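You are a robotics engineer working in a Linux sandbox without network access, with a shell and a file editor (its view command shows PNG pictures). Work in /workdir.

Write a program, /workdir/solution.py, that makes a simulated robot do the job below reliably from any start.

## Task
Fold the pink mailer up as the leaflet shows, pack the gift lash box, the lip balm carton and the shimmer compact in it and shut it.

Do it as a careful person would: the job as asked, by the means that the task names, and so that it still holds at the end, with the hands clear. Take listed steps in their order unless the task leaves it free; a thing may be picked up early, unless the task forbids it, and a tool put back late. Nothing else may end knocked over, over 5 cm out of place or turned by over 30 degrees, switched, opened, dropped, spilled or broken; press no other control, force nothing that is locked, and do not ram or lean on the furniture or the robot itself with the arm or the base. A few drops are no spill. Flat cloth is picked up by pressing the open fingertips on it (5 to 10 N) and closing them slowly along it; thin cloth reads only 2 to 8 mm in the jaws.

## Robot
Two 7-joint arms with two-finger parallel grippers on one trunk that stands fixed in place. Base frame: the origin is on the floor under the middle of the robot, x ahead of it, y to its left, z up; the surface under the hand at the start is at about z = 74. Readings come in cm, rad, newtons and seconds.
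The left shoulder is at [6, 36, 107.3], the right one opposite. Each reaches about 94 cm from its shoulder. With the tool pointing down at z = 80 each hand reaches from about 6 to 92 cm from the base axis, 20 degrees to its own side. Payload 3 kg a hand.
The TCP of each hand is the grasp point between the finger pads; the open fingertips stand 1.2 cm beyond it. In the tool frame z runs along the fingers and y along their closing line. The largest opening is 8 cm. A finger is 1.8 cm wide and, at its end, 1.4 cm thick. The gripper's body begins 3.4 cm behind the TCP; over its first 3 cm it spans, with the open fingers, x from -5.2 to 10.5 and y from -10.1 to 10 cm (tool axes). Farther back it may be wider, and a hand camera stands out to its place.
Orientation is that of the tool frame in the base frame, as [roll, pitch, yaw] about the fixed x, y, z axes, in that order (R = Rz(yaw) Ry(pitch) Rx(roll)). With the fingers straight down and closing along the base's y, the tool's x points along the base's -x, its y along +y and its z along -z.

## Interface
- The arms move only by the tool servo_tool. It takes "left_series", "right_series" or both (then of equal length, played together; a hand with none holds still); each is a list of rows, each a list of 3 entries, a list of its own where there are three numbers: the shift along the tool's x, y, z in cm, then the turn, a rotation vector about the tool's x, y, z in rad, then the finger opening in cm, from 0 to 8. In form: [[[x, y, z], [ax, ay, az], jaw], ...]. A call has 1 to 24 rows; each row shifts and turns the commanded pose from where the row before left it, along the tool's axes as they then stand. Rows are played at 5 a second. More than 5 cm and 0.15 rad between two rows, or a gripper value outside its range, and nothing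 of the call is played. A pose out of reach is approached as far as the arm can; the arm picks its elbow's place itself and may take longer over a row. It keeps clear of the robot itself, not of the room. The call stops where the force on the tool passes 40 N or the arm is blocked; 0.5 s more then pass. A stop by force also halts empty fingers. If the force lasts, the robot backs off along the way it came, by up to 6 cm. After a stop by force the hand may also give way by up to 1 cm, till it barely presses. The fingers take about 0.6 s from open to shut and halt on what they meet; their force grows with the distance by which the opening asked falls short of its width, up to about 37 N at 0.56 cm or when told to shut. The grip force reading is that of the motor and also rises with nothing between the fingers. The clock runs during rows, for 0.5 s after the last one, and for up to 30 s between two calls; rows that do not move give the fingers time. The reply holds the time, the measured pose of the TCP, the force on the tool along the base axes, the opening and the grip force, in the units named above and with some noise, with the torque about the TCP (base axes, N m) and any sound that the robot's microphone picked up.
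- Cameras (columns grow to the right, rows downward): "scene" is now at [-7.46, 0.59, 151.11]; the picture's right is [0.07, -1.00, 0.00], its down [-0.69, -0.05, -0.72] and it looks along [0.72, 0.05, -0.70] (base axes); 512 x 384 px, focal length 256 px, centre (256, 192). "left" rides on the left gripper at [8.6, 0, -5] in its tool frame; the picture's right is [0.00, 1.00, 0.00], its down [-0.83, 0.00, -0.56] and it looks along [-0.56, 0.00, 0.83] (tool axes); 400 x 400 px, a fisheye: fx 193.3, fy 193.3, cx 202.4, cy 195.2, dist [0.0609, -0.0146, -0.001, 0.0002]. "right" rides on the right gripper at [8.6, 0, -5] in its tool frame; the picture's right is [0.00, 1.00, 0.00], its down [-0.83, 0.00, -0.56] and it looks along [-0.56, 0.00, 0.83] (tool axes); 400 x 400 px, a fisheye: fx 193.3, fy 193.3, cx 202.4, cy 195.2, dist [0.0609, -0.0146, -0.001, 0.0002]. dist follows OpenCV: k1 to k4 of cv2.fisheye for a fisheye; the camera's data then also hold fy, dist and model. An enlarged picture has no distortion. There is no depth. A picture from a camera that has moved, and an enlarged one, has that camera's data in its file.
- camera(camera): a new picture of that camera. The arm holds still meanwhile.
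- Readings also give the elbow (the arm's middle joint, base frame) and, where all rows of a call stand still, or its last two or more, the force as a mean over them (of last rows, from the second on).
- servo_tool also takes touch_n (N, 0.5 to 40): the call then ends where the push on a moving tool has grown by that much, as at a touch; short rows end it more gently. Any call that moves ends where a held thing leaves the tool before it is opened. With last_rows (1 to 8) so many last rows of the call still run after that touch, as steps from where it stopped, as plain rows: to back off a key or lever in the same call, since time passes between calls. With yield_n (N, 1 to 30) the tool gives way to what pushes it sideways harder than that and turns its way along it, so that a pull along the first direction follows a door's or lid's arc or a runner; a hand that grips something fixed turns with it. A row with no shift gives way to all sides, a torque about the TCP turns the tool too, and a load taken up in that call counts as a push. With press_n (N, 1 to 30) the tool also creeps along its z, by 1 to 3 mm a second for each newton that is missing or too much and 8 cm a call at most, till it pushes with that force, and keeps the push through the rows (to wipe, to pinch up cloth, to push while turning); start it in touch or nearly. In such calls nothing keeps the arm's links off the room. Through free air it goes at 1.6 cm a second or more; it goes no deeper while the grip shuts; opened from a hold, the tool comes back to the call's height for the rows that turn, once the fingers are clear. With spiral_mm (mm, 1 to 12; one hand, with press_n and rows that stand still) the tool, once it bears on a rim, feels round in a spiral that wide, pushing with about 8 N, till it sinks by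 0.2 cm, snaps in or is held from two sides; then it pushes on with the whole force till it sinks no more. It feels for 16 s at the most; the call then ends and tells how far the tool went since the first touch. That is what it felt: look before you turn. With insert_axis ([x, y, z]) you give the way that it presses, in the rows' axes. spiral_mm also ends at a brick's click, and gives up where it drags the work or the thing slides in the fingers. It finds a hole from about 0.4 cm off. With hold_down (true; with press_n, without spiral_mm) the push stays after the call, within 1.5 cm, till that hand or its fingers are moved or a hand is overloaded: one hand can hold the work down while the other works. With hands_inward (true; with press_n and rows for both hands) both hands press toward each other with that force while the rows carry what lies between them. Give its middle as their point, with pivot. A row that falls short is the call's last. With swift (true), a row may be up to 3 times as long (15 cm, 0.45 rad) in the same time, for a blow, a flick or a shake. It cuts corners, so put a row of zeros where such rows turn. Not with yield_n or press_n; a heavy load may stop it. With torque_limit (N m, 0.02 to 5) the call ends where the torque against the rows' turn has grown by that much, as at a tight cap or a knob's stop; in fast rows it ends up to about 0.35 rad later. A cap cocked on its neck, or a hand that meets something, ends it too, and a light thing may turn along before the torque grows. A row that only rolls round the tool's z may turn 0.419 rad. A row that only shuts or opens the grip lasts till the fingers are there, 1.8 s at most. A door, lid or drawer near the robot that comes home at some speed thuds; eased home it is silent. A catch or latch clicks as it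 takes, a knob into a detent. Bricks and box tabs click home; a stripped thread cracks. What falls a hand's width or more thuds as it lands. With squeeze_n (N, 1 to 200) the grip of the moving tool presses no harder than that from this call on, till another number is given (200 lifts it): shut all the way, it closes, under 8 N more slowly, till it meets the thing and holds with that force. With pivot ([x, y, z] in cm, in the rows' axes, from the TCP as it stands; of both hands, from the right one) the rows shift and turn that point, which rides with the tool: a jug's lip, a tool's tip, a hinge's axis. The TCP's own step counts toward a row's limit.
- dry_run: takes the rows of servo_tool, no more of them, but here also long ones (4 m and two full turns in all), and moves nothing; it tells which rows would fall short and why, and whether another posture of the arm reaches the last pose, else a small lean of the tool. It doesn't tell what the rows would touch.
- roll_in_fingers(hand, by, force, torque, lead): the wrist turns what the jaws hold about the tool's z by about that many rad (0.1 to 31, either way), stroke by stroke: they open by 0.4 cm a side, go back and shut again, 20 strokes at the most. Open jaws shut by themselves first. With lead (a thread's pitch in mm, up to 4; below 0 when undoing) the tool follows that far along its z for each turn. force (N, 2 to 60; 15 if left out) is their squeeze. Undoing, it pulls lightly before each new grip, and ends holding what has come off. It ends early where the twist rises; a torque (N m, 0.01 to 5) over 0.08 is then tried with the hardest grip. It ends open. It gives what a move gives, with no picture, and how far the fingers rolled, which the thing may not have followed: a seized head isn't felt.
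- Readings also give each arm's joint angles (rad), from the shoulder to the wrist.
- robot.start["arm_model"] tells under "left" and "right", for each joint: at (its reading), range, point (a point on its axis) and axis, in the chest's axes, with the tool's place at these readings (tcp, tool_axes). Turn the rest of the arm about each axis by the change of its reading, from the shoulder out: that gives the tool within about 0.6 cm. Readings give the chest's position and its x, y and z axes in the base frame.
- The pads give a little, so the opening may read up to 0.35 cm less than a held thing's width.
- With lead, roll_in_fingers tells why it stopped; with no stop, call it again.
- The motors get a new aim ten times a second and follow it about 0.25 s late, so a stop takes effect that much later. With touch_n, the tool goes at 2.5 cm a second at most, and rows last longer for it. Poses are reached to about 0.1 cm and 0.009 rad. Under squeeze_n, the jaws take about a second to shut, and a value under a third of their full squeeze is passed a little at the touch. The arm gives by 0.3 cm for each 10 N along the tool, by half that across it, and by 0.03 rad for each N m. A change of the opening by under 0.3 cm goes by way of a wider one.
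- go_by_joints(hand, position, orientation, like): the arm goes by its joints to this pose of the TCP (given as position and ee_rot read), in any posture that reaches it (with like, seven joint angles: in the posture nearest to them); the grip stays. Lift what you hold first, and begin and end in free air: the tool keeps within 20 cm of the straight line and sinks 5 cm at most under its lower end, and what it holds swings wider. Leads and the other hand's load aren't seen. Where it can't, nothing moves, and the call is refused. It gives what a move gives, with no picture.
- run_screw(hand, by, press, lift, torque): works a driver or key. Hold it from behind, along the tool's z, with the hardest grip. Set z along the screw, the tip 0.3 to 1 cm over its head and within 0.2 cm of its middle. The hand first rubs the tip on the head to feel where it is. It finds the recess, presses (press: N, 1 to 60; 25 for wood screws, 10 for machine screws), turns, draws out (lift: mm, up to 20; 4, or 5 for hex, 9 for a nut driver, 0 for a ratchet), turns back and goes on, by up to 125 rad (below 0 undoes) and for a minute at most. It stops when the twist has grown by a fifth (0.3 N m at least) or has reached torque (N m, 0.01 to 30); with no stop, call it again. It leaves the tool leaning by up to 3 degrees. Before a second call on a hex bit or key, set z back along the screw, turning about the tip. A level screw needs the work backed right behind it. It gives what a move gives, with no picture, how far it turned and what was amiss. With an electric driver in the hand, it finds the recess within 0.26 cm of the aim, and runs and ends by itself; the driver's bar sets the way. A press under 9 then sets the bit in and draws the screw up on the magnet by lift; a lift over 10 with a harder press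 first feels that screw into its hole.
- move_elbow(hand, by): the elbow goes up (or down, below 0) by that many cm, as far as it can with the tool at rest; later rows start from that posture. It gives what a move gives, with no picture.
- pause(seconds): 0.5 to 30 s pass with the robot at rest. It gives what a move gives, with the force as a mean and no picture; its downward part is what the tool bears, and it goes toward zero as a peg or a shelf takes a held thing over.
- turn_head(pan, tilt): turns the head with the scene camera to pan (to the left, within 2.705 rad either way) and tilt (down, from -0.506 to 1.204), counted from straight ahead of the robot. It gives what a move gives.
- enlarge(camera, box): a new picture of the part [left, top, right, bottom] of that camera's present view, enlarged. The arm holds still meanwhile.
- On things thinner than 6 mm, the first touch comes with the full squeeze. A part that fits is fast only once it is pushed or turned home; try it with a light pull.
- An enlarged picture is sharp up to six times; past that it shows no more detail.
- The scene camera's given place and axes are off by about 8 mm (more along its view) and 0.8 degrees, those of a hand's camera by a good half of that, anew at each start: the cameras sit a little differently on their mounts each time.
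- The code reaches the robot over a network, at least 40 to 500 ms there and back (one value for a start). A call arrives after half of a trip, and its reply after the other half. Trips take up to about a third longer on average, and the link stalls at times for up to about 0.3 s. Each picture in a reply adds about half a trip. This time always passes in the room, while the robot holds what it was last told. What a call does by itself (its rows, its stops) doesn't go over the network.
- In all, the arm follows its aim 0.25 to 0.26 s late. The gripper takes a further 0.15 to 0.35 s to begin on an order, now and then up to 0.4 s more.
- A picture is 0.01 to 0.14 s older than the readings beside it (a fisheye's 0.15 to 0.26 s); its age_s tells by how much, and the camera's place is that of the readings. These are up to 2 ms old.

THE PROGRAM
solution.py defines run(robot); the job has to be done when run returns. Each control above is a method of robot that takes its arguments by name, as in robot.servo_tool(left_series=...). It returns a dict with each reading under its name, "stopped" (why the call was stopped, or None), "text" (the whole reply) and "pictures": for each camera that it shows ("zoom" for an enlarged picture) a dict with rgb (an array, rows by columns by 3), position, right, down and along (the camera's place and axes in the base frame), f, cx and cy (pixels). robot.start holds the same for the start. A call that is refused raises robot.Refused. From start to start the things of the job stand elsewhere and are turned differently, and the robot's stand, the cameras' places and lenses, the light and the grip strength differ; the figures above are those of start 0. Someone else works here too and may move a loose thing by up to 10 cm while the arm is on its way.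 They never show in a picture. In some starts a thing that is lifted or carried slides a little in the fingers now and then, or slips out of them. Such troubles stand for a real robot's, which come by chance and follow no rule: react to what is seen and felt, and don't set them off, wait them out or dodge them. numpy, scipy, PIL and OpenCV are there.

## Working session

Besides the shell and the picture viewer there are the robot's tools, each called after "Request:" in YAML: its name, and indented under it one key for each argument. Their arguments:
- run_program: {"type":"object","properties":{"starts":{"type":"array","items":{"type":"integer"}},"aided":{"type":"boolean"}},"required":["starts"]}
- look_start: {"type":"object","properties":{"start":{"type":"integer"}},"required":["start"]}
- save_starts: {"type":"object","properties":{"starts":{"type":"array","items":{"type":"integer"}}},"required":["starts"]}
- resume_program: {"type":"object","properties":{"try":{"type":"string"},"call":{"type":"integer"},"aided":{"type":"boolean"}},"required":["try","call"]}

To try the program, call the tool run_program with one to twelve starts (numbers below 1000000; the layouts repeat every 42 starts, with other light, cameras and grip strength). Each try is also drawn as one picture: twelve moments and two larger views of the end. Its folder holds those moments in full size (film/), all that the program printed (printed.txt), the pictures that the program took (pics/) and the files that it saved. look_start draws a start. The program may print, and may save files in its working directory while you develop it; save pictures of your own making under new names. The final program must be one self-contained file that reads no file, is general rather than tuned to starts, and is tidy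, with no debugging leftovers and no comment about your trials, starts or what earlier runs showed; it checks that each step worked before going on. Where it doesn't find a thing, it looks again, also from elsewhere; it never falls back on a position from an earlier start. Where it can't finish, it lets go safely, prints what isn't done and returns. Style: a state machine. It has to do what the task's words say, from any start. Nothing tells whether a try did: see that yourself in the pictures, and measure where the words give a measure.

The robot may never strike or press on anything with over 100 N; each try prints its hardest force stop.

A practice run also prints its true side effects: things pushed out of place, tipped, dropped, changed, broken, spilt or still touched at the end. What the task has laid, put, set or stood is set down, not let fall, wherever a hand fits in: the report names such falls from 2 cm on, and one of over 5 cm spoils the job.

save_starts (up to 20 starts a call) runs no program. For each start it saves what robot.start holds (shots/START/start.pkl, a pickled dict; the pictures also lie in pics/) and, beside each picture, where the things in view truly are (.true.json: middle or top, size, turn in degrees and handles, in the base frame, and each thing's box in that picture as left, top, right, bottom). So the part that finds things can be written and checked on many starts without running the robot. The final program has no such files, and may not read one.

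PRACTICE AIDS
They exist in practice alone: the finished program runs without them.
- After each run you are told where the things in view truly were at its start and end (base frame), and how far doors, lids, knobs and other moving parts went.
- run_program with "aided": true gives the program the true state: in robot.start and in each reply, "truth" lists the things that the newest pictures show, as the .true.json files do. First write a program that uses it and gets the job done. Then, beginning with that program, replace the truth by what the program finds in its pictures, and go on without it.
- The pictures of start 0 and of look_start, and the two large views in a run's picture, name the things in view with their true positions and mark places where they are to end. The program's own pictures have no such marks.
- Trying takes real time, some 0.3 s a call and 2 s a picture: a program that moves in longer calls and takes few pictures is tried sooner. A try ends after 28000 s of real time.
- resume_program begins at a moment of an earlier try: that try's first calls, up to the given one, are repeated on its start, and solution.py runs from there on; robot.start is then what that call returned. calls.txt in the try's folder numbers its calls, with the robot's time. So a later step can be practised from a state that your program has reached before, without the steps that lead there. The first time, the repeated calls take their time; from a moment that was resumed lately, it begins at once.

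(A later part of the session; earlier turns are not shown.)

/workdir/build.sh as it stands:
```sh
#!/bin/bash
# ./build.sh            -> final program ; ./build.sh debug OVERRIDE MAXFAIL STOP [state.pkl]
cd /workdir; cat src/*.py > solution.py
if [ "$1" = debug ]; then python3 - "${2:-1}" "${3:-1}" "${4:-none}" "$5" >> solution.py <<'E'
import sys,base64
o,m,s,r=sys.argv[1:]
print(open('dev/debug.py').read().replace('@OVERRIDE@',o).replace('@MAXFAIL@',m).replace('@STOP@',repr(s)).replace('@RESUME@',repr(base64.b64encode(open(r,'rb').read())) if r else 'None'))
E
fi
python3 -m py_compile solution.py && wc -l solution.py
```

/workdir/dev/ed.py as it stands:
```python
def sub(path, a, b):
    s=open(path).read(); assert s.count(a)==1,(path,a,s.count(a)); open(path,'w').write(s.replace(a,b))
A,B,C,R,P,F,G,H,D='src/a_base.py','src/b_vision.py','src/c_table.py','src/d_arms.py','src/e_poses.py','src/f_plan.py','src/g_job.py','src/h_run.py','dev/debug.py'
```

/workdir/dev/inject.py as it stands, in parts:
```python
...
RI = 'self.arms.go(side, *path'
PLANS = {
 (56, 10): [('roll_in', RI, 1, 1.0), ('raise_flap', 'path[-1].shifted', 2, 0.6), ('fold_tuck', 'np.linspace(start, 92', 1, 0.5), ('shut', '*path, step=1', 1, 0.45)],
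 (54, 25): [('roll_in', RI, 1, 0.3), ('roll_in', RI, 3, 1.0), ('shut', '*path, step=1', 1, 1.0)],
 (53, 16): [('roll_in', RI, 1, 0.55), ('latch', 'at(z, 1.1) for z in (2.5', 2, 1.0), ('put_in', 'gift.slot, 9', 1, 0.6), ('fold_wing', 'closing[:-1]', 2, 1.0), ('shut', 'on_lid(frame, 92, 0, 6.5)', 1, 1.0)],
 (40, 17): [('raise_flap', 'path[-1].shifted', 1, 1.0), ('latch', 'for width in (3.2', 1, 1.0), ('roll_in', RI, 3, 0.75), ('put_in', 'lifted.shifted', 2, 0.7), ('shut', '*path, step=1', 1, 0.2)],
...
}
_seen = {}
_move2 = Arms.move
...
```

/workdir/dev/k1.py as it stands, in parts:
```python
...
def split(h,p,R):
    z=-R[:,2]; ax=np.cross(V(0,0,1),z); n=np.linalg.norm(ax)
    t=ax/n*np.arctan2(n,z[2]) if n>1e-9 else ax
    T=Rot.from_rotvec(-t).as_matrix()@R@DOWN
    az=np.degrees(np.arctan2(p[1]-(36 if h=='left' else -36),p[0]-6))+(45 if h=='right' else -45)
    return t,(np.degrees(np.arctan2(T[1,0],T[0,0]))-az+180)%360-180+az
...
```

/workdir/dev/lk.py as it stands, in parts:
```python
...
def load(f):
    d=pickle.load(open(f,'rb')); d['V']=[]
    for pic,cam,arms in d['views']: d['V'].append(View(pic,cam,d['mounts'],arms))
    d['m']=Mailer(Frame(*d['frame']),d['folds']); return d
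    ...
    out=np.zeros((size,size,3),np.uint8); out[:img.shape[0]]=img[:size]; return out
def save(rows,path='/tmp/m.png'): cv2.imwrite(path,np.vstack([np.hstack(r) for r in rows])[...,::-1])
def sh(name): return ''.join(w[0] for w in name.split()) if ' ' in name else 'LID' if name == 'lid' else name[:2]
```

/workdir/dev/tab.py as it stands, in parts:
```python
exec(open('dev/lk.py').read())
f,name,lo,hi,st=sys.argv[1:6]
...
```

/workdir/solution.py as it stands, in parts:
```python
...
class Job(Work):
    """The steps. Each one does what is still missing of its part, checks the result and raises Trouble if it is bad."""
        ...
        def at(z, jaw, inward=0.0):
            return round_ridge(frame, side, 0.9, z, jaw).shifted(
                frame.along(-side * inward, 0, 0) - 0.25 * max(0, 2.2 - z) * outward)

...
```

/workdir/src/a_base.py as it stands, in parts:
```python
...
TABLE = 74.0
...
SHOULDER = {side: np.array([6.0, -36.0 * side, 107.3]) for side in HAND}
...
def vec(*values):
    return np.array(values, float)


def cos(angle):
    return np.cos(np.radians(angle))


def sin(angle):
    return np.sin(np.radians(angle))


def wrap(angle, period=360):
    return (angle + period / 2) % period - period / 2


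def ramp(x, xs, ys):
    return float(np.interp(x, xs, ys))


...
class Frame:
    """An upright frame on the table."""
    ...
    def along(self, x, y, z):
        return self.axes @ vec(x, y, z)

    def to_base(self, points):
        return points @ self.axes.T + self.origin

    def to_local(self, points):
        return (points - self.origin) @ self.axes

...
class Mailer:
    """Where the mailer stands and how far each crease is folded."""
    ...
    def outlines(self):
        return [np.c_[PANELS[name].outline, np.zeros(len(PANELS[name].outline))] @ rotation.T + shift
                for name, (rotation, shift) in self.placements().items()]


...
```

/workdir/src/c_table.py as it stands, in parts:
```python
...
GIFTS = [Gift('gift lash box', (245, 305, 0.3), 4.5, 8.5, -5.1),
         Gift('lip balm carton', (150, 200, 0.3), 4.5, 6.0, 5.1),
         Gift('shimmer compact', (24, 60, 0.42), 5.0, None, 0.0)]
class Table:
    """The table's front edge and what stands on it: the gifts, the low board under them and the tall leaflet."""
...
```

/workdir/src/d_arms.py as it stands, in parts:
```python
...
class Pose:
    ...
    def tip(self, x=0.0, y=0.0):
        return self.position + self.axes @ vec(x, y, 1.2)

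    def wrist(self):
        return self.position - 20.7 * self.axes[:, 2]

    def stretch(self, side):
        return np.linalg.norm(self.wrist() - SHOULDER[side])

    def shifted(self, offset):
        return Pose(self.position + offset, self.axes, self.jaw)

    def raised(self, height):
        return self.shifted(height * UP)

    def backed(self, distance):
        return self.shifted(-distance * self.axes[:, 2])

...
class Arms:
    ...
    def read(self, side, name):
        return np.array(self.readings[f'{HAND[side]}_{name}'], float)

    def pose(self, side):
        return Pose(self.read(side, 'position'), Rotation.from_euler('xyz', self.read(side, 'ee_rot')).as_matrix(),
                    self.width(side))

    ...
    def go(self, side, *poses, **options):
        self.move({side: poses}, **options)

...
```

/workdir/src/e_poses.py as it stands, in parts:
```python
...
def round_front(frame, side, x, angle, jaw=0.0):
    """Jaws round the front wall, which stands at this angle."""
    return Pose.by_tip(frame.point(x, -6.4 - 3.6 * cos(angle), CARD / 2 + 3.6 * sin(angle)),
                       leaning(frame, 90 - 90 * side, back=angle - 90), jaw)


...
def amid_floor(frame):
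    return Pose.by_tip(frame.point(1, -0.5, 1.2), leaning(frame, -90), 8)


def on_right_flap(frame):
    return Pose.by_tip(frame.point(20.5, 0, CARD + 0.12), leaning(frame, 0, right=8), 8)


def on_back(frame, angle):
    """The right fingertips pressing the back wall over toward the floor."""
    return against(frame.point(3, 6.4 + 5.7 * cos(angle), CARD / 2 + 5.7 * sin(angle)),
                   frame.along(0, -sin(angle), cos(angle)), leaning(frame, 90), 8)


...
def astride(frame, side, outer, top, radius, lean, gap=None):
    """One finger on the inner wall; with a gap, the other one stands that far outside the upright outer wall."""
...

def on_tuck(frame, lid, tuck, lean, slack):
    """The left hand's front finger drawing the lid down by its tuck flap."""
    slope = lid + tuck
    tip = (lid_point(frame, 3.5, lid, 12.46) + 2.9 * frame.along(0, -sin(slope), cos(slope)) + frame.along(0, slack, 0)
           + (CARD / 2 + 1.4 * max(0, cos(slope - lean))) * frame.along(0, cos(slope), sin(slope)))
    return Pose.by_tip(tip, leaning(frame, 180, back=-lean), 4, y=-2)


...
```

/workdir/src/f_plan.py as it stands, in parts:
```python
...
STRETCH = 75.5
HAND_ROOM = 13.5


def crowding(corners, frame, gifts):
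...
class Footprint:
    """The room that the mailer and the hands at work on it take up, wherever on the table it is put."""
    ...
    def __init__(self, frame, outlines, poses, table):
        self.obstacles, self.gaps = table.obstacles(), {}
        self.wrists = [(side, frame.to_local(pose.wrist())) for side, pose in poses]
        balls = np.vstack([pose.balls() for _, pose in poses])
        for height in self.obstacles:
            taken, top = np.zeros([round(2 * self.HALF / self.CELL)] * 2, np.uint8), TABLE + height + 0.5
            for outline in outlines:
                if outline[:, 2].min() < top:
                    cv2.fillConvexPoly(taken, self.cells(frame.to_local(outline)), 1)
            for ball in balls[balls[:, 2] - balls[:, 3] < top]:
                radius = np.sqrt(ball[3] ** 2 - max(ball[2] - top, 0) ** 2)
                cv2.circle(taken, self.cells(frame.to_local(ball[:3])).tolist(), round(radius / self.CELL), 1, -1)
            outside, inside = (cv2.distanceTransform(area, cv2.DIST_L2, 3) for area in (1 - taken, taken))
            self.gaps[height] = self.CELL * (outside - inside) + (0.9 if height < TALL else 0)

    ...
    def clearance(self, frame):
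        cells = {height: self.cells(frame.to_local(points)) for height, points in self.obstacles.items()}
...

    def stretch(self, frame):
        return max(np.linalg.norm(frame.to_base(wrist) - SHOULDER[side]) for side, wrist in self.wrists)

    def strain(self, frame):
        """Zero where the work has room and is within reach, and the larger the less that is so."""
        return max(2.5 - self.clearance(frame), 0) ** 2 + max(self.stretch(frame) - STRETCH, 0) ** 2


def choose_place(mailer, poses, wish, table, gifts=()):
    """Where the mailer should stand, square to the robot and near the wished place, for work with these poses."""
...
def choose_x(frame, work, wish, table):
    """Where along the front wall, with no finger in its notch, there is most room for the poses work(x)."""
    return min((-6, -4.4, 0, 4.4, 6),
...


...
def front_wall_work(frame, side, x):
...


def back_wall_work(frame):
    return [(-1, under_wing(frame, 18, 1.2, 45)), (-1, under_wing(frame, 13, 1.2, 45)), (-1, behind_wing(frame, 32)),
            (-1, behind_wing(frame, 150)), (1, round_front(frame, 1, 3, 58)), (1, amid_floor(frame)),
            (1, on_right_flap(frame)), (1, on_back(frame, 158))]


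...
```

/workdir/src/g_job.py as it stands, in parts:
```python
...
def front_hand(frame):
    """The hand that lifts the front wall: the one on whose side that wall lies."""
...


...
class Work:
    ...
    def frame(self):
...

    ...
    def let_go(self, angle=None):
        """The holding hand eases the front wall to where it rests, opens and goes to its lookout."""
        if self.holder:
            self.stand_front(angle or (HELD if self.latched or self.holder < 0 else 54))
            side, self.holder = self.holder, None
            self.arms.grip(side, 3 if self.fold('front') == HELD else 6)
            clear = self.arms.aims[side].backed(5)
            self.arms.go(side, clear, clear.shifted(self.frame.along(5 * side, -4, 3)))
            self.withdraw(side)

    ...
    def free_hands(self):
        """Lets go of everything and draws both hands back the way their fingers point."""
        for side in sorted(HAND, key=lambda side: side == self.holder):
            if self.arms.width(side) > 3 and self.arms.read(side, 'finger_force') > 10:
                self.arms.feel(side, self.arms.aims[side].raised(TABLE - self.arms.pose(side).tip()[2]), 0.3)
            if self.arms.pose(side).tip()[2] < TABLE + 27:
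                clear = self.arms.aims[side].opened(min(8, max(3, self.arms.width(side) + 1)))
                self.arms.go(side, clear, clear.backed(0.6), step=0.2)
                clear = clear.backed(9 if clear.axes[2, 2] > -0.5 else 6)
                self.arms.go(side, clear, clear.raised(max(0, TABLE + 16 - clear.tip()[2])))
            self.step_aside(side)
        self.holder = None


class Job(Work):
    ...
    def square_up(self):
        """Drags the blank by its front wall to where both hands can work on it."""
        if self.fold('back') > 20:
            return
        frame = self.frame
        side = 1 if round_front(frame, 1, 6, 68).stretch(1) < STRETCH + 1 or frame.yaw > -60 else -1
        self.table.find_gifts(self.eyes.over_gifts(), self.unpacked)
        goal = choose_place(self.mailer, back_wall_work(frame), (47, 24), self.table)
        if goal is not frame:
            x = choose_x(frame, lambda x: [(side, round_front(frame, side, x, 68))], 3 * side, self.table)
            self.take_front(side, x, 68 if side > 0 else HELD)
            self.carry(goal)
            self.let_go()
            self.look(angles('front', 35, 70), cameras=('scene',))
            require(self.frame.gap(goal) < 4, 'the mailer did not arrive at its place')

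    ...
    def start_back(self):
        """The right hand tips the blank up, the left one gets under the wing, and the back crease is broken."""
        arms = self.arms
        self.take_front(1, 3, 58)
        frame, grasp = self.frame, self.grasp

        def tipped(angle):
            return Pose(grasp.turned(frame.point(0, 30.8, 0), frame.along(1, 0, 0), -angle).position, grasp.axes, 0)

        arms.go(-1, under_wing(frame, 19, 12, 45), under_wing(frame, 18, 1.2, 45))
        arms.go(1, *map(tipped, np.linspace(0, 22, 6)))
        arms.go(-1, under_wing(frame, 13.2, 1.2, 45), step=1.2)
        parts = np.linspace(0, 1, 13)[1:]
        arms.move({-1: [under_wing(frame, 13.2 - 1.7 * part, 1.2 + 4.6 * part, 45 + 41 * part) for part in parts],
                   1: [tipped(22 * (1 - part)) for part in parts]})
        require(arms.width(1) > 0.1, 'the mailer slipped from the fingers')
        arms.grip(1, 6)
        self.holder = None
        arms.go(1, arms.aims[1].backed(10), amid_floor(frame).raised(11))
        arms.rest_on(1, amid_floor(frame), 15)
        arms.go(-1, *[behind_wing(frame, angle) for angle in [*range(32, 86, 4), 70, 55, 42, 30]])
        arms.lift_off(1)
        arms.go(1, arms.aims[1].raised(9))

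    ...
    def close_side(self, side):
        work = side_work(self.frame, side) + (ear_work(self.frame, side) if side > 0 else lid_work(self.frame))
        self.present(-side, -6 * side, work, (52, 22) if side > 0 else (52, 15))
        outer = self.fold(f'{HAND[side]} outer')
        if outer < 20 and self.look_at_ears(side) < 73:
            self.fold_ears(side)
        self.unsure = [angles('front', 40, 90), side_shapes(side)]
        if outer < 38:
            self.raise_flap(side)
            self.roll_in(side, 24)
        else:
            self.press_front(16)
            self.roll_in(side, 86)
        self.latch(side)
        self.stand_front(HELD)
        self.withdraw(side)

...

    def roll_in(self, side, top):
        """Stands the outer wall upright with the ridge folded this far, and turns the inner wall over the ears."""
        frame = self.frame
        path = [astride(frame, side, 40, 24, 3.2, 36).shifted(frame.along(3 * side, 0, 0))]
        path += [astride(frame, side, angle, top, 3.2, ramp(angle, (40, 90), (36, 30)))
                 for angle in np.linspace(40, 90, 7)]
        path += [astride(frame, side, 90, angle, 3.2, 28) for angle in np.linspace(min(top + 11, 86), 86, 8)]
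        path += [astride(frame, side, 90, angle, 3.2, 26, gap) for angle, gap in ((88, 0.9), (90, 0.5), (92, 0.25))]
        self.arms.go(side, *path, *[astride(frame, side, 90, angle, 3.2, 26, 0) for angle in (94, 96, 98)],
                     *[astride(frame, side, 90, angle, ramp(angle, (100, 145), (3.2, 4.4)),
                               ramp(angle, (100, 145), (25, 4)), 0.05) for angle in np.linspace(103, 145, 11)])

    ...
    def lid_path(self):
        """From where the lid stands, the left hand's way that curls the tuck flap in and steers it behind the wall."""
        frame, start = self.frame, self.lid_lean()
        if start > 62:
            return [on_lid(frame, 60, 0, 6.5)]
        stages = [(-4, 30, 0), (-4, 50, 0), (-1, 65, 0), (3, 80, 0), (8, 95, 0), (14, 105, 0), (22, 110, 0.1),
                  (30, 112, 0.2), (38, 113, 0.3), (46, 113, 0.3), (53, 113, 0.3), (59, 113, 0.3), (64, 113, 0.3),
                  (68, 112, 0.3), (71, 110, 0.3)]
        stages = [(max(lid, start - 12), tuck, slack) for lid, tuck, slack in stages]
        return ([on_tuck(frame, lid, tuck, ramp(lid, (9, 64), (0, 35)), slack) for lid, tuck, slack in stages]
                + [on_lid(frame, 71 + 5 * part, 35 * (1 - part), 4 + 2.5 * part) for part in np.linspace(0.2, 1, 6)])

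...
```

```bash
cd /workdir && awk '/INJECTED..\(?.latch/{f=1} f' runs/066_start129/printed.txt | grep -E "roll_in|STOP|latch|press_front|bear" | cut -c1-170 | head -24; awk '$1>=275 && $1<=282 {print $1,"L",$2,$3,$4,$5,$6,$7,$8,"F",$9,$10,$11}' runs/066_start129/joints.txt; cat > /tmp/g.py <<'EOF'
exec(open('dev/lk.py').read())
f=Frame(52,15,-90); side=1
import matplotlib; matplotlib.use('Agg'); import matplotlib.pyplot as plt
def hand(ax,p,c):
    for w in (-1,1):
        pts=[p.tip(0,w*p.jaw/2),p.tip(0,w*(p.jaw/2+1.4)),p.tip(0,w*(p.jaw/2+2.6))-4.6*p.axes[:,2],p.tip(0,w*p.jaw/2)-4.6*p.axes[:,2]]
        q=f.to_local(np.array(pts+pts[:1])); ax.plot(q[:,0],q[:,2],c,lw=.7)
def chain(ax,o,r,i,c):
    P=[vec(10.33,.14)]
    for l,a in ((6.3,o),(.68,o+r),(6.13,o+r+i)): P.append(P[-1]+l*vec(cos(a),sin(a)))
    P=np.array(P); ax.plot(P[:,0],P[:,1],c,lw=2)
top=86
path=[astride(f,side,40,24,3.2,36).shifted(f.along(3,0,0))]+[astride(f,side,a,top,3.2,ramp(a,(40,90),(36,30))) for a in np.linspace(40,90,7)]+[astride(f,side,90,a,3.2,26,g) for a,g in ((88,.9),(92,.25))]
fig,axs=plt.subplots(2,4,figsize=(14,7))
for ax,p in zip(axs.flat,[path[k] for k in (1,3,4,5,6,7,8,9)]):
    hand(ax,p,'k'); chain(ax,52,56,52,'r'); chain(ax,76,56,52,'m'); ax.plot([9.8,9.8],[.4,6.2],'b'); ax.set_aspect('equal'); ax.set_xlim(2,22); ax.set_ylim(0,14)
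plt.tight_layout(); plt.savefig('/tmp/m.png',dpi=80)
EOF
python3 /tmp/g.py
```

```text
Could not roll in the left side: INJECTED ('latch', 'at(z, 1.1) for z in (2.5', 2, 1.0).
. #276 press_front:1236 r e[ 0.05 -0.01  0.61] 1d F[-2. -5. 13.] w0.29/27
. #277 bear:763 r e[0.14 0.14 0.75] 1d F[-2.  0. 15.] w0.29/26
  #279 STOP stopped in row 9 (left hand): the force on the tool passed its limit at 44 N (the readings are from after the 
! #279 roll_in:1530 l e[0.36 0.52 4.18] 19d F[1. 1. 4.] w4.63/0 q[-0.   0.3  0.2  2.5  0.8  0.5 -0.6]
. #300 press_front:1236 r e[ 0.09 -0.    0.58] 0d F[-3. -4. 13.] w0.25/27
. #301 bear:763 r e[0.2  0.13 0.71] 1d F[ 1. -1. 13.] w0.25/27
  #302 STOP stopped in row 19 (left hand): the force on the tool passed its limit at 40 N (the readings are from after the
! #302 roll_in:1530 l e[0.43 1.98 4.09] 24d F[0. 1. 2.] w5.60/0 q[-0.1  0.3  0.2  2.4  0.9  0.5 -0.7]
. #322 press_front:1236 r e[-0.05 -0.04  0.63] 0d F[-3. -5. 14.] w0.30/28
. #323 bear:763 r e[0.07 0.12 0.73] 0d F[-0. -2. 16.] w0.30/27
  #324 STOP stopped in row 18 (left hand): the force on the tool passed its limit at 43 N (the readings are from after the
! #324 roll_in:1530 l e[0.32 1.92 4.1 ] 24d F[1. 0. 2.] w5.59/0 q[-0.2  0.3  0.3  2.4  0.9  0.5 -0.7]
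275 L -0.227 -0.105 0.145 2.665 0.024 0.581 -0.625 F 0.1 -0.1 0.1
276 L -0.227 -0.105 0.145 2.665 0.024 0.581 -0.625 F -0.2 -0.8 0.2
277 L -0.227 -0.105 0.145 2.665 0.024 0.581 -0.625 F 0.2 0.3 0.5
278 L -0.087 0.288 0.258 2.464 0.901 0.49 -0.668 F -4.4 12.4 30.1
279 L -0.035 0.283 0.243 2.47 0.836 0.452 -0.576 F 0.7 0.6 4.1
280 L -0.044 0.267 0.244 2.475 0.846 0.466 -0.586 F 0.4 1.1 0.1
281 L -0.07 0.031 0.188 2.512 0.693 0.665 -0.449 F -0.8 -0.6 -0.5
282 L -0.426 -0.565 -0.024 2.744 0.002 0.962 -0.447 F 0.4 0.3 1.0Traceback (most recent call last):
  File "/tmp/g.py", line 3, in <module>
    import matplotlib; matplotlib.use('Agg'); import matplotlib.pyplot as plt
    ^^^^^^^^^^^^^^^^^
ModuleNotFoundError: No module named 'matplotlib'
```

View /tmp/m.png

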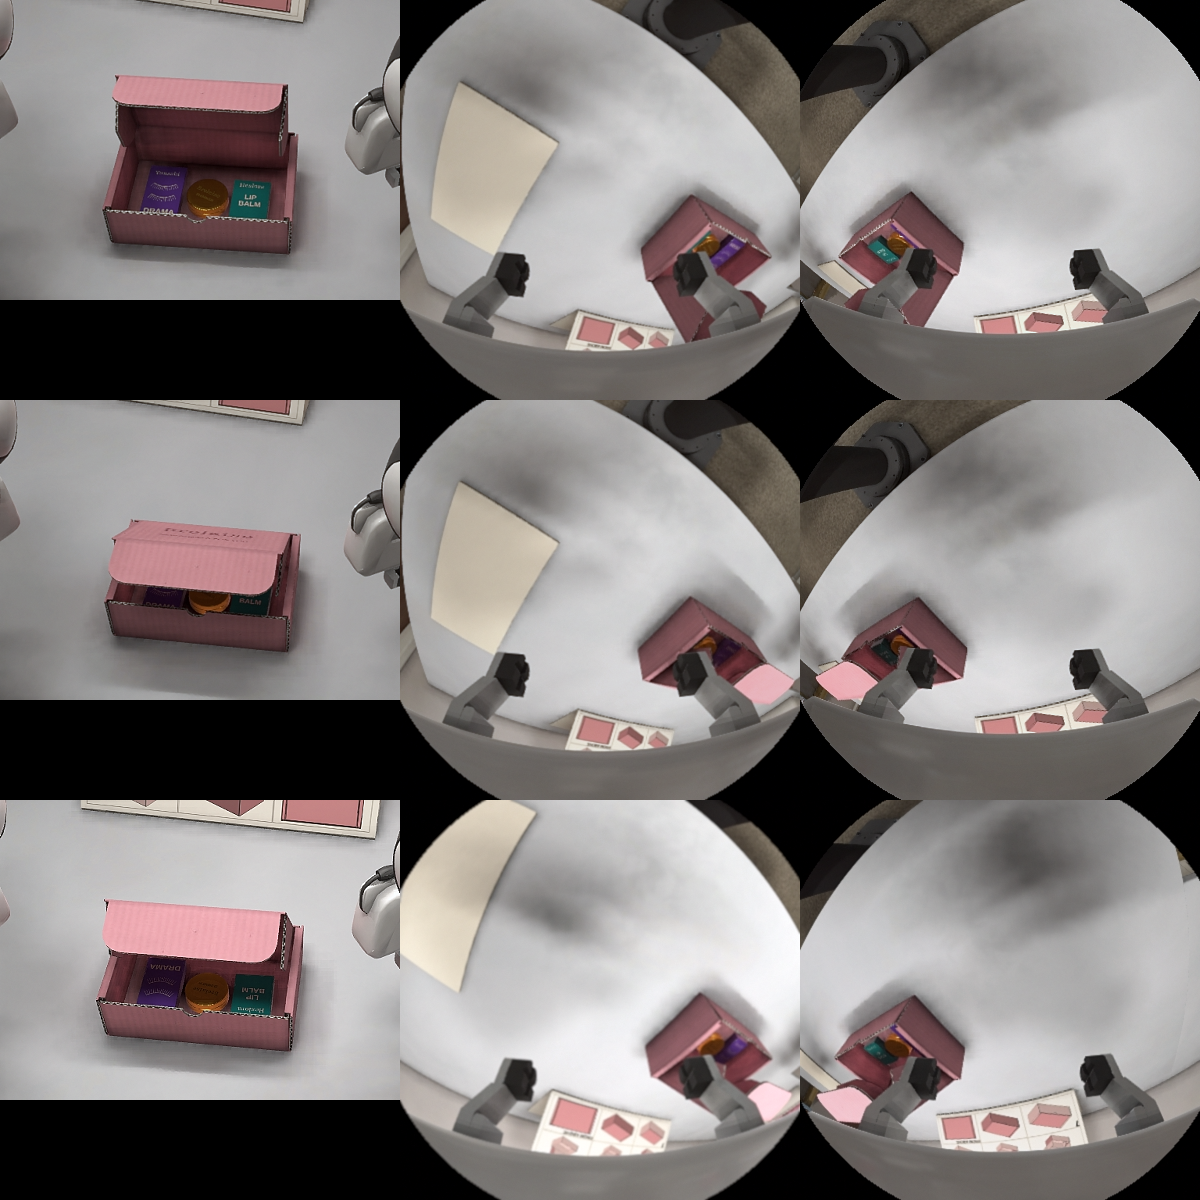

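```bash
cd /workdir && cat > /tmp/e.py <<'EOF'
exec(open('dev/ed.py').read())
sub(G,"self.roll_in(side, 24)","self.roll_in(side, 24, 36)")
sub(G,"self.roll_in(side, 86)","self.roll_in(side, 86, 45)")
sub(G,"def roll_in(self, side, top):","def roll_in(self, side, top, lean):")
sub(G,'''        path += [astride(frame, side, angle, top, 3.2, ramp(angle, (40, 90), (36, 30)))
                 for angle in np.linspace(40, 90, 7)]
''','''        path += [astride(frame, side, 40 + 50 * part, top, 3.2, lean - 6 * part) for part in np.linspace(0, 1, 7)]
''')
sub(G,'''        stages = [(max(lid, start - 12), tuck, slack) for lid, tuck, slack in stages]
''','''        if start > 8:  # a creased lid gives way to the finger, which has to keep ahead of it
            stages = [(max(lid, min(start + ramp(tuck, (30, 50), (5, 16)), ramp(tuck, (60, 85), (66, 61)))), tuck, gap)
                      for lid, tuck, gap in stages]
''')
sub(G,"return ([on_tuck(frame, lid, tuck, ramp(lid, (9, 64), (0, 35)), slack) for lid, tuck, slack in stages]","return ([on_tuck(frame, lid, tuck, ramp(lid, (9, 64), (0, 35)), gap) for lid, tuck, gap in stages]")
sub(P,"def on_tuck(frame, lid, tuck, lean, slack):","def on_tuck(frame, lid, tuck, lean, gap):")
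sub(P,"+ frame.along(0, slack, 0)","+ frame.along(0, gap, 0)")
sub(G,"arms.go(1, arms.aims[1].backed(10), amid_floor(frame).raised(11))","arms.go(1, arms.aims[1].backed(5), arms.aims[1].backed(5).raised(4), amid_floor(frame).raised(11))")
sub(F,"HAND_ROOM = 13.5\n","HAND_ROOM = 13.5\nSHOULDER_ROOM = 20.5\n")
sub(F,"        self.wrists = [(side, frame.to_local(pose.wrist())) for side, pose in poses]\n",
"""        self.wrists = frame.to_local(np.array([(pose.wrist(), pose.backed(27).position) for _, pose in poses]))
        self.shoulders = np.array([(SHOULDER[side], SHOULDER[-side]) for side, _ in poses])
""")
sub(F,'''    def stretch(self, frame):
        return max(np.linalg.norm(frame.to_base(wrist) - SHOULDER[side]) for side, wrist in self.wrists)

    def strain(self, frame):
        """Zero where the work has room and is within reach, and the larger the less that is so."""
        return max(2.5 - self.clearance(frame), 0) ** 2 + max(self.stretch(frame) - STRETCH, 0) ** 2
''','''    def strain(self, frame):
        """Zero where the work has room, is within reach and keeps each wrist off the other arm's shoulder."""
        own, other = np.linalg.norm(frame.to_base(self.wrists) - self.shoulders, axis=2).T
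        return sum(max(excess, 0) ** 2 for excess in (
            2.5 - self.clearance(frame), own.max() - STRETCH, SHOULDER_ROOM - other.min()))
''')
sub(F,"(1, round_front(frame, 1, 3, 58)), (1, amid_floor(frame)),\n            (1, on_right_flap(frame)), (1, on_back(frame, 158))]",
 "(1, amid_floor(frame)), (1, on_right_flap(frame)),\n            (1, on_back(frame, 158)), *pinch_work(frame, 1, 3, 58)]")
sub(F,"def back_wall_work(frame):","""def pinch_work(frame, side, x, angle):
    return [(side, round_front(frame, side, x, angle).backed(distance)) for distance in (0, 5)]


def back_wall_work(frame):""")
sub(G,"x = choose_x(frame, lambda x: [(side, round_front(frame, side, x, 68))], 3 * side, self.table)","x = choose_x(frame, lambda x: pinch_work(frame, side, x, 68), 3 * side, self.table)")
EOF
python3 /tmp/e.py; grep -n "\.stretch(" src/*.py dev/pl.py dev/mock.py | cut -c1-140; awk 'length>120' src/*.py; cat dev/pl.py; ls runs/066_start58/
```

```text
src/e_poses.py:148:               key=lambda pose: max(pose.stretch(1) - 78.7, 0) + 4 * abs(pose.axes[2, 1]) + abs(pose.axes[2, 0]))
src/g_job.py:139:            if round_front(self.frame, side, x, HELD).stretch(side) < STRETCH:
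src/g_job.py:257:        side = 1 if round_front(frame, 1, 6, 68).stretch(1) < STRETCH + 1 or frame.yaw > -60 else -1
dev/pl.py:9:        out+=f' | {name} {g.x:.0f},{g.y:.0f},{g.yaw:.0f} c{fp.clearance(g):.1f} s{fp.stretch(g):.1f}'
import glob,pickle,sys
for f in sorted(glob.glob('src/*.py')): exec(compile(open(f).read(),f,'exec'))
for d in sorted(glob.glob(sys.argv[1])):
    s=pickle.load(open(min(glob.glob(d+'/state*.pkl'),key=lambda f:int(f.split('state')[-1][:-4])),'rb'))
    t=Table.__new__(Table); t.edge,t.low,t.tall=s['edge'],s['low'],s['tall']; t.gifts={GIFTS[i]:Frame(*f) for i,f in s['gifts'].items()}
    F=Frame(30,0,-90); out=d[5:]+f' edge {t.edge}'
    for name,folds,work,wish in (('back',{'front':55},back_wall_work(F),(47,24)),('eL',{'front':88,'back':88},ear_work(F,-1),(52,22)),('eR',{'front':88,'back':88},ear_work(F,1)+side_work(F,1),(52,22))):
        m=Mailer(F,folds); g=choose_place(m,work,wish,t); fp=Footprint(F,m.outlines(),work,t)
        out+=f' | {name} {g.x:.0f},{g.y:.0f},{g.yaw:.0f} c{fp.clearance(g):.1f} s{fp.stretch(g):.1f}'
    print(out)
    if len(sys.argv)>2:
        for i,w in enumerate(work): print('  ',i,[round(float(Footprint(F,[],[w],t).clearance(Frame(52,y,-90))),1) for y in (26,30)],end='')
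        print()
calls.txt
film
film.png
joints.txt
look01.pkl
look02.pkl
look03.pkl
pics
printed.txt
solution.py
state18.pkl
state59.pkl
```

```bash
cd /workdir && cat > dev/pl.py <<'EOF'
import glob,pickle,sys
for f in sorted(glob.glob('src/*.py')): exec(compile(open(f).read(),f,'exec'))
seen=set()
for d in sorted(glob.glob(sys.argv[1]),reverse=True):
    n=int(d.split('start')[1])%42; files=glob.glob(d+'/state*.pkl')
    if n in seen or not files: continue
    s=pickle.load(open(min(files,key=lambda f:int(f.split('state')[-1][:-4])),'rb'))
    if not s: continue
    seen.add(n)
    t=Table.__new__(Table); t.edge,t.low,t.tall=s['edge'],s['low'],s['tall']; t.gifts={GIFTS[i]:Frame(*f) for i,f in s['gifts'].items()}
    F=Frame(*s['frame']); out=f'{n:2d} edge {t.edge:.0f} at {F.x:.0f},{F.y:.0f},{F.yaw:.0f}'
    for room in (0,20.5):
        SHOULDER_ROOM=room; work=back_wall_work(F)
        m=Mailer(F,{'front':55}); g=choose_place(m,work,(47,24),t); fp=Footprint(F,m.outlines(),work,t)
        own,other=np.linalg.norm(g.to_base(fp.wrists)-fp.shoulders,axis=2).T
        side = 1 if round_front(F, 1, 6, 68).stretch(1) < STRETCH + 1 or F.yaw > -60 else -1
        x=choose_x(F, lambda x: pinch_work(F, side, x, 68), 3 * side, t)
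        h=front_hand(F); xf=choose_x(F, lambda x: front_wall_work(F, h, x), 4.4*h if abs(wrap(F.yaw + 90)) < 55 else 0, t)
        gap=lambda w:min(np.linalg.norm(p.backed(27).position-SHOULDER[-sd]) for sd,p in w)
        out+=f' | {g.x:.0f},{g.y:.0f},{g.yaw:.0f} c{fp.clearance(g):.1f} o{other.min():.1f} x{x} o{gap(pinch_work(F,side,x,68)):.0f} xf{xf} o{gap(front_wall_work(F,h,xf)):.0f} let{gap(pinch_work(g,side,x,54 if side>0 else 88)):.1f}'
    print(out)
EOF
python3 dev/pl.py 'runs/0[56]*_start*' | sort -n
```

```text
 0 edge 42 at 69,25,-5 | 52,24,-90 c6.0 o25.2 x-4.4 o64 xf-6 o59 let19.8 | 52,24,-90 c6.0 o25.2 x-4.4 o64 xf-6 o59 let19.8
 1 edge 32 at 56,10,-85 | 47,24,-90 c10.5 o21.4 x4.4 o44 xf4.4 o42 let21.2 | 47,24,-90 c10.5 o21.4 x4.4 o44 xf4.4 o42 let21.2
 2 edge 38 at 54,25,-91 | 47,24,-90 c18.6 o21.4 x4.4 o32 xf4.4 o30 let21.2 | 47,24,-90 c18.6 o21.4 x4.4 o32 xf4.4 o30 let21.2
 3 edge 32 at 53,16,-73 | 47,24,-90 c7.1 o21.4 x4.4 o42 xf4.4 o39 let21.2 | 47,24,-90 c7.1 o21.4 x4.4 o42 xf4.4 o39 let21.2
 4 edge 28 at 49,5,-26 | 45,23,-90 c2.4 o20.8 x4.4 o63 xf0 o54 let20.8 | 45,23,-90 c2.4 o20.8 x4.4 o63 xf0 o54 let20.8
 5 edge 28 at 44,10,-59 | 47,24,-90 c6.2 o21.4 x4.4 o46 xf4.4 o44 let21.2 | 47,24,-90 c6.2 o21.4 x4.4 o46 xf4.4 o44 let21.2
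 6 edge 38 at 60,22,-53 | 47,24,-90 c6.6 o21.4 x4.4 o50 xf4.4 o48 let21.2 | 47,24,-90 c6.6 o21.4 x4.4 o50 xf4.4 o48 let21.2
 7 edge 28 at 52,6,-106 | 47,24,-90 c4.8 o21.4 x4.4 o38 xf-4.4 o60 let21.2 | 47,24,-90 c4.8 o21.4 x4.4 o38 xf-4.4 o60 let21.2
 8 edge 28 at 56,13,-14 | 47,24,-90 c8.1 o21.4 x4.4 o65 xf0 o57 let21.2 | 47,24,-90 c8.1 o21.4 x4.4 o65 xf0 o57 let21.2
 9 edge 28 at 59,-0,-11 | 47,24,-90 c10.0 o21.4 x4.4 o77 xf0 o68 let21.2 | 47,24,-90 c10.0 o21.4 x4.4 o77 xf0 o68 let21.2
10 edge 38 at 54,11,-85 | 47,24,-90 c11.5 o21.4 x4.4 o42 xf4.4 o39 let21.2 | 47,24,-90 c11.5 o21.4 x4.4 o42 xf4.4 o39 let21.2
11 edge 42 at 64,20,-62 | 52,24,-90 c14.8 o25.2 x4.4 o51 xf4.4 o49 let24.6 | 52,24,-90 c14.8 o25.2 x4.4 o51 xf4.4 o49 let24.6
12 edge 28 at 53,27,-149 | 47,24,-90 c9.1 o21.4 x-4.4 o91 xf0 o63 let72.6 | 47,24,-90 c9.1 o21.4 x-4.4 o91 xf0 o63 let72.6
13 edge 28 at 53,20,20 | 47,24,-90 c2.8 o21.4 x4.4 o66 xf0 o55 let21.2 | 47,24,-90 c2.8 o21.4 x4.4 o66 xf0 o55 let21.2
14 edge 42 at 56,10,-59 | 52,24,-90 c11.7 o25.2 x4.4 o53 xf4.4 o51 let24.6 | 52,24,-90 c11.7 o25.2 x4.4 o53 xf4.4 o51 let24.6
15 edge 38 at 52,14,-82 | 47,24,-90 c13.4 o21.4 x4.4 o39 xf4.4 o37 let21.2 | 47,24,-90 c13.4 o21.4 x4.4 o39 xf4.4 o37 let21.2
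16 edge 22 at 40,17,-67 | 43,23,-90 c2.3 o19.6 x4.4 o35 xf4.4 o32 let19.9 | 43,22,-90 c2.4 o20.4 x4.4 o35 xf4.4 o32 let20.7
17 edge 28 at 41,29,-74 | 47,24,-90 c4.7 o21.4 x4.4 o24 xf4.4 o21 let21.2 | 47,24,-90 c4.7 o21.4 x4.4 o24 xf4.4 o21 let21.2
18 edge 38 at 49,9,-86 | 47,24,-90 c14.8 o21.4 x4.4 o40 xf4.4 o38 let21.2 | 47,24,-90 c14.8 o21.4 x4.4 o40 xf4.4 o38 let21.2
19 edge 38 at 61,15,-68 | 47,24,-90 c14.3 o21.4 x4.4 o50 xf4.4 o47 let21.2 | 47,24,-90 c14.3 o21.4 x4.4 o50 xf4.4 o47 let21.2
20 edge 32 at 59,1,-4 | 47,24,-90 c11.0 o21.4 x4.4 o78 xf0 o68 let21.2 | 47,24,-90 c11.0 o21.4 x4.4 o78 xf0 o68 let21.2
21 edge 23 at 45,14,-39 | 47,24,-90 c3.8 o21.4 x4.4 o50 xf4.4 o48 let21.2 | 47,24,-90 c3.8 o21.4 x4.4 o50 xf4.4 o48 let21.2
22 edge 38 at 59,16,-46 | 47,24,-90 c17.2 o21.4 x4.4 o56 xf4.4 o53 let21.2 | 47,24,-90 c17.2 o21.4 x4.4 o56 xf4.4 o53 let21.2
23 edge 38 at 64,1,-25 | 47,24,-90 c13.8 o21.4 x4.4 o76 xf0 o69 let21.2 | 47,24,-90 c13.8 o21.4 x4.4 o76 xf0 o69 let21.2
24 edge 32 at 55,10,-55 | 47,24,-90 c9.1 o21.4 x4.4 o54 xf4.4 o52 let21.2 | 47,24,-90 c9.1 o21.4 x4.4 o54 xf4.4 o52 let21.2
25 edge 38 at 63,16,17 | 47,24,-90 c9.6 o21.4 x0 o72 xf0 o64 let18.0 | 47,24,-90 c9.6 o21.4 x0 o72 xf0 o64 let18.0
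26 edge 28 at 55,11,28 | 47,24,-90 c5.0 o21.4 x4.4 o73 xf0 o61 let21.2 | 47,24,-90 c5.0 o21.4 x4.4 o73 xf0 o61 let21.2
27 edge 38 at 55,8,-87 | 47,24,-90 c17.2 o21.4 x4.4 o45 xf4.4 o42 let21.2 | 47,24,-90 c17.2 o21.4 x4.4 o45 xf4.4 o42 let21.2
28 edge 28 at 51,16,-84 | 47,24,-90 c5.3 o21.4 x4.4 o37 xf4.4 o34 let21.2 | 47,24,-90 c5.3 o21.4 x4.4 o37 xf4.4 o34 let21.2
29 edge 28 at 43,26,-84 | 47,24,-90 c6.4 o21.4 x4.4 o24 xf4.4 o22 let21.2 | 47,24,-90 c6.4 o21.4 x4.4 o24 xf4.4 o22 let21.2
```

```bash
cd /workdir && cat > /tmp/e.py <<'EOF'
exec(open('dev/ed.py').read())
sub(G,"self.holder < 0 else 54))","self.holder < 0 else 62))")
sub(G,'''                self.arms.go(side, clear, clear.backed(0.6), step=0.2)
                clear = clear.backed(9 if clear.axes[2, 2] > -0.5 else 6)
                self.arms.go(side, clear, clear.raised(max(0, TABLE + 16 - clear.tip()[2])))
''','''                back = clear.backed(9 if clear.axes[2, 2] > -0.5 else 6)
                with contextlib.suppress(Trouble):
                    self.arms.go(side, clear, clear.backed(0.6), step=0.2)
                    self.arms.go(side, back, back.raised(max(0, TABLE + 16 - back.tip()[2])))
''')
EOF
python3 /tmp/e.py; for s in 85 53; do grep -B6 -A1 "Could not pack" runs/066_start$s/printed.txt | cut -c1-120;  python3 - <<EOF
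import pickle,glob,re
for f in sorted(glob.glob('runs/066_start$s/look*.pkl')):
    d=pickle.load(open(f,'rb'))
    if d['where'] in ('pack','recover') and 'gift lash box' in d['things']: x=d['things']['gift lash box']; print(d['where'],d['call'],x['centre'],x['yaw'])
EOF
done 2>&1 | head -50
```

```text
. #300 step_aside:1195 r e[ 0.06 -0.11 -0.09] 0d F[ 0.  0. -0.] w7.99/0
L18 #304 t621 pack a0.79 1s (52.0,14.9,-90.0) err[-0.01 -0.23 -0.4 ] LID=-0 fr=87 ba=86 |
. #307 pick_up:1619 r e[-0.01  0.13  0.02] 0d F[ 0.  1. -0.] w6.90/0
. #308 hover_over:1608 r e[ 0.02  0.13 -0.11] 0d F[-0. -0.  0.] w6.90/0
. #310 pick_up:1630 r e[ 0.05  0.08 -0.02] 0d F[-0.  0. -0.] w6.90/0
. #311 pick_up:1631 r e[0.02 0.08 1.01] 0d F[-0. -2.  2.] w6.90/0
Could not pack the gift lash box: stopped in row 5 (right hand): the force on the tool changed by as much as was asked; 
== recover [] #311 t630
recover 207 [69.8, -24.9, 75.4] -7.0
recover 275 [69.8, -24.9, 75.4] -7.0
pack 304 [69.8, -24.9, 75.4] -7.0
recover 324 [67.4, -23.2, 75.4] -17.0
pack 330 [67.4, -23.2, 75.4] -17.0
pack 362 [51.8, 20.2, 75.1] -91.0
pack 388 [51.8, 20.2, 75.1] -91.0
recover 437 [50.7, 20.1, 75.1] -91.0
recover 525 [52.0, 20.2, 75.1] -89.0
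recover 561 [52.9, 20.1, 75.1] -91.0
recover 598 [53.6, 20.0, 75.1] -93.0
. #378 step_aside:1195 r e[ 0.28 -0.02 -0.14] 0d F[-1.  0. -1.] w8.01/0
L24 #382 t790 pack a0.81 1s (50.4,14.8,-90.0) err[ 0.1   0.05 -0.  ] LID=0 fr=87 ba=86 |
. #385 pick_up:1619 r e[-0.04 -0.08  0.08] 0d F[ 1. -0. -0.] w6.91/0
. #386 hover_over:1608 r e[-0.1   0.01 -0.07] 0d F[-0.  0. -0.] w6.91/0
. #388 pick_up:1630 r e[-0.05 -0.03 -0.09] 0d F[-1. -0.  0.] w6.91/0
. #389 pick_up:1631 r e[0.01 0.01 1.03] 0d F[ 0. -0. -0.] w6.91/0
Could not pack the gift lash box: stopped in row 5 (right hand): the force on the tool changed by as much as was asked; 
== recover [] #389 t802
recover 51 [67.1, -22.9, 75.4] -180.0
recover 122 [67.1, -22.9, 75.4] -180.0
recover 272 [67.1, -22.9, 75.4] -180.0
recover 340 [67.1, -22.9, 75.4] -180.0
pack 382 [67.1, -22.9, 75.4] -180.0
recover 402 [69.7, -24.5, 75.4] -179.0
pack 408 [69.7, -24.5, 75.4] -179.0
pack 443 [50.5, 20.0, 75.1] 90.0
pack 469 [50.5, 19.8, 75.1] 90.0
recover 589 [51.3, 20.2, 75.1] 90.0
```

```bash
cd /workdir && python3 - <<'EOF'
s=open('dev/inject.py').read()
a=s.index('PLANS = {'); b=s.index('_seen = {}')
s=s[:a]+'''LATCH = 'at(z, 1.1) for z in (2.5'
PLANS = {
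 (56, 10): [('latch', LATCH, 1, 1.0), ('shut', '*path, step=1', 1, 0.45)],
 (53, 16): [('roll_in', RI, 1, 0.55), ('latch', LATCH, 2, 1.0), ('put_in', 'gift.slot, 9', 1, 0.6), ('fold_wing', 'closing[:-1]', 2, 1.0), ('bad', '', 0, 0)],
 (40, 17): [('raise_flap', 'path[-1].shifted', 1, 1.0), ('latch', 'for width in (3.2', 1, 1.0), ('roll_in', RI, 3, 0.75), ('put_in', 'lifted.shifted', 2, 0.7), ('shut', '*path, step=1', 1, 0.2)],
 (44, 10): [('roll_in', RI, 1, 1.0), ('shut', '*path, step=1', 1, 0.65)],
 (62, 16): [('latch', LATCH, 2, 1.0), ('bad', '', 0, 0)],
}
_on_tuck = on_tuck
def on_tuck(frame, lid, tuck, lean, gap):
    bad = ('bad', '', 0, 0) in _seen.get('plan', ()) and not _seen.get('shut done')
    return _on_tuck(frame, lid, min(tuck, 55) if bad and _sys._getframe(1).f_code.co_name != 'lid_work' else tuck, lean, gap)
_lid_path = Job.lid_path
def lid_path(self):
    path = _lid_path(self); _seen['shut done'] = 1; return path
Job.lid_path = lid_path
'''+s[b:]
open('dev/inject.py','w').write(s)
EOF
awk 'length>120' src/*.py; N=1 python3 dev/mock.py 16 2>&1 | tail -3; ./build.sh debug 0 14 none; cat dev/inject.py >> solution.py; python3 -m py_compile solution.py
```

```text
16 (40,17,-67) (46,24,-90) (52,22,-90) (52,26,-90) (52,15,-90) t953 n309 gj20
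      roll_in:413 gap 5.5 gap -1.5 [2 3] L[ 0.4  0.4 -0.1  2.5  0.3  0.3 -0. ] R[ 0.7  0.6  0.1  2.  -0.2  0.5 -0.6]
1945 solution.py
```

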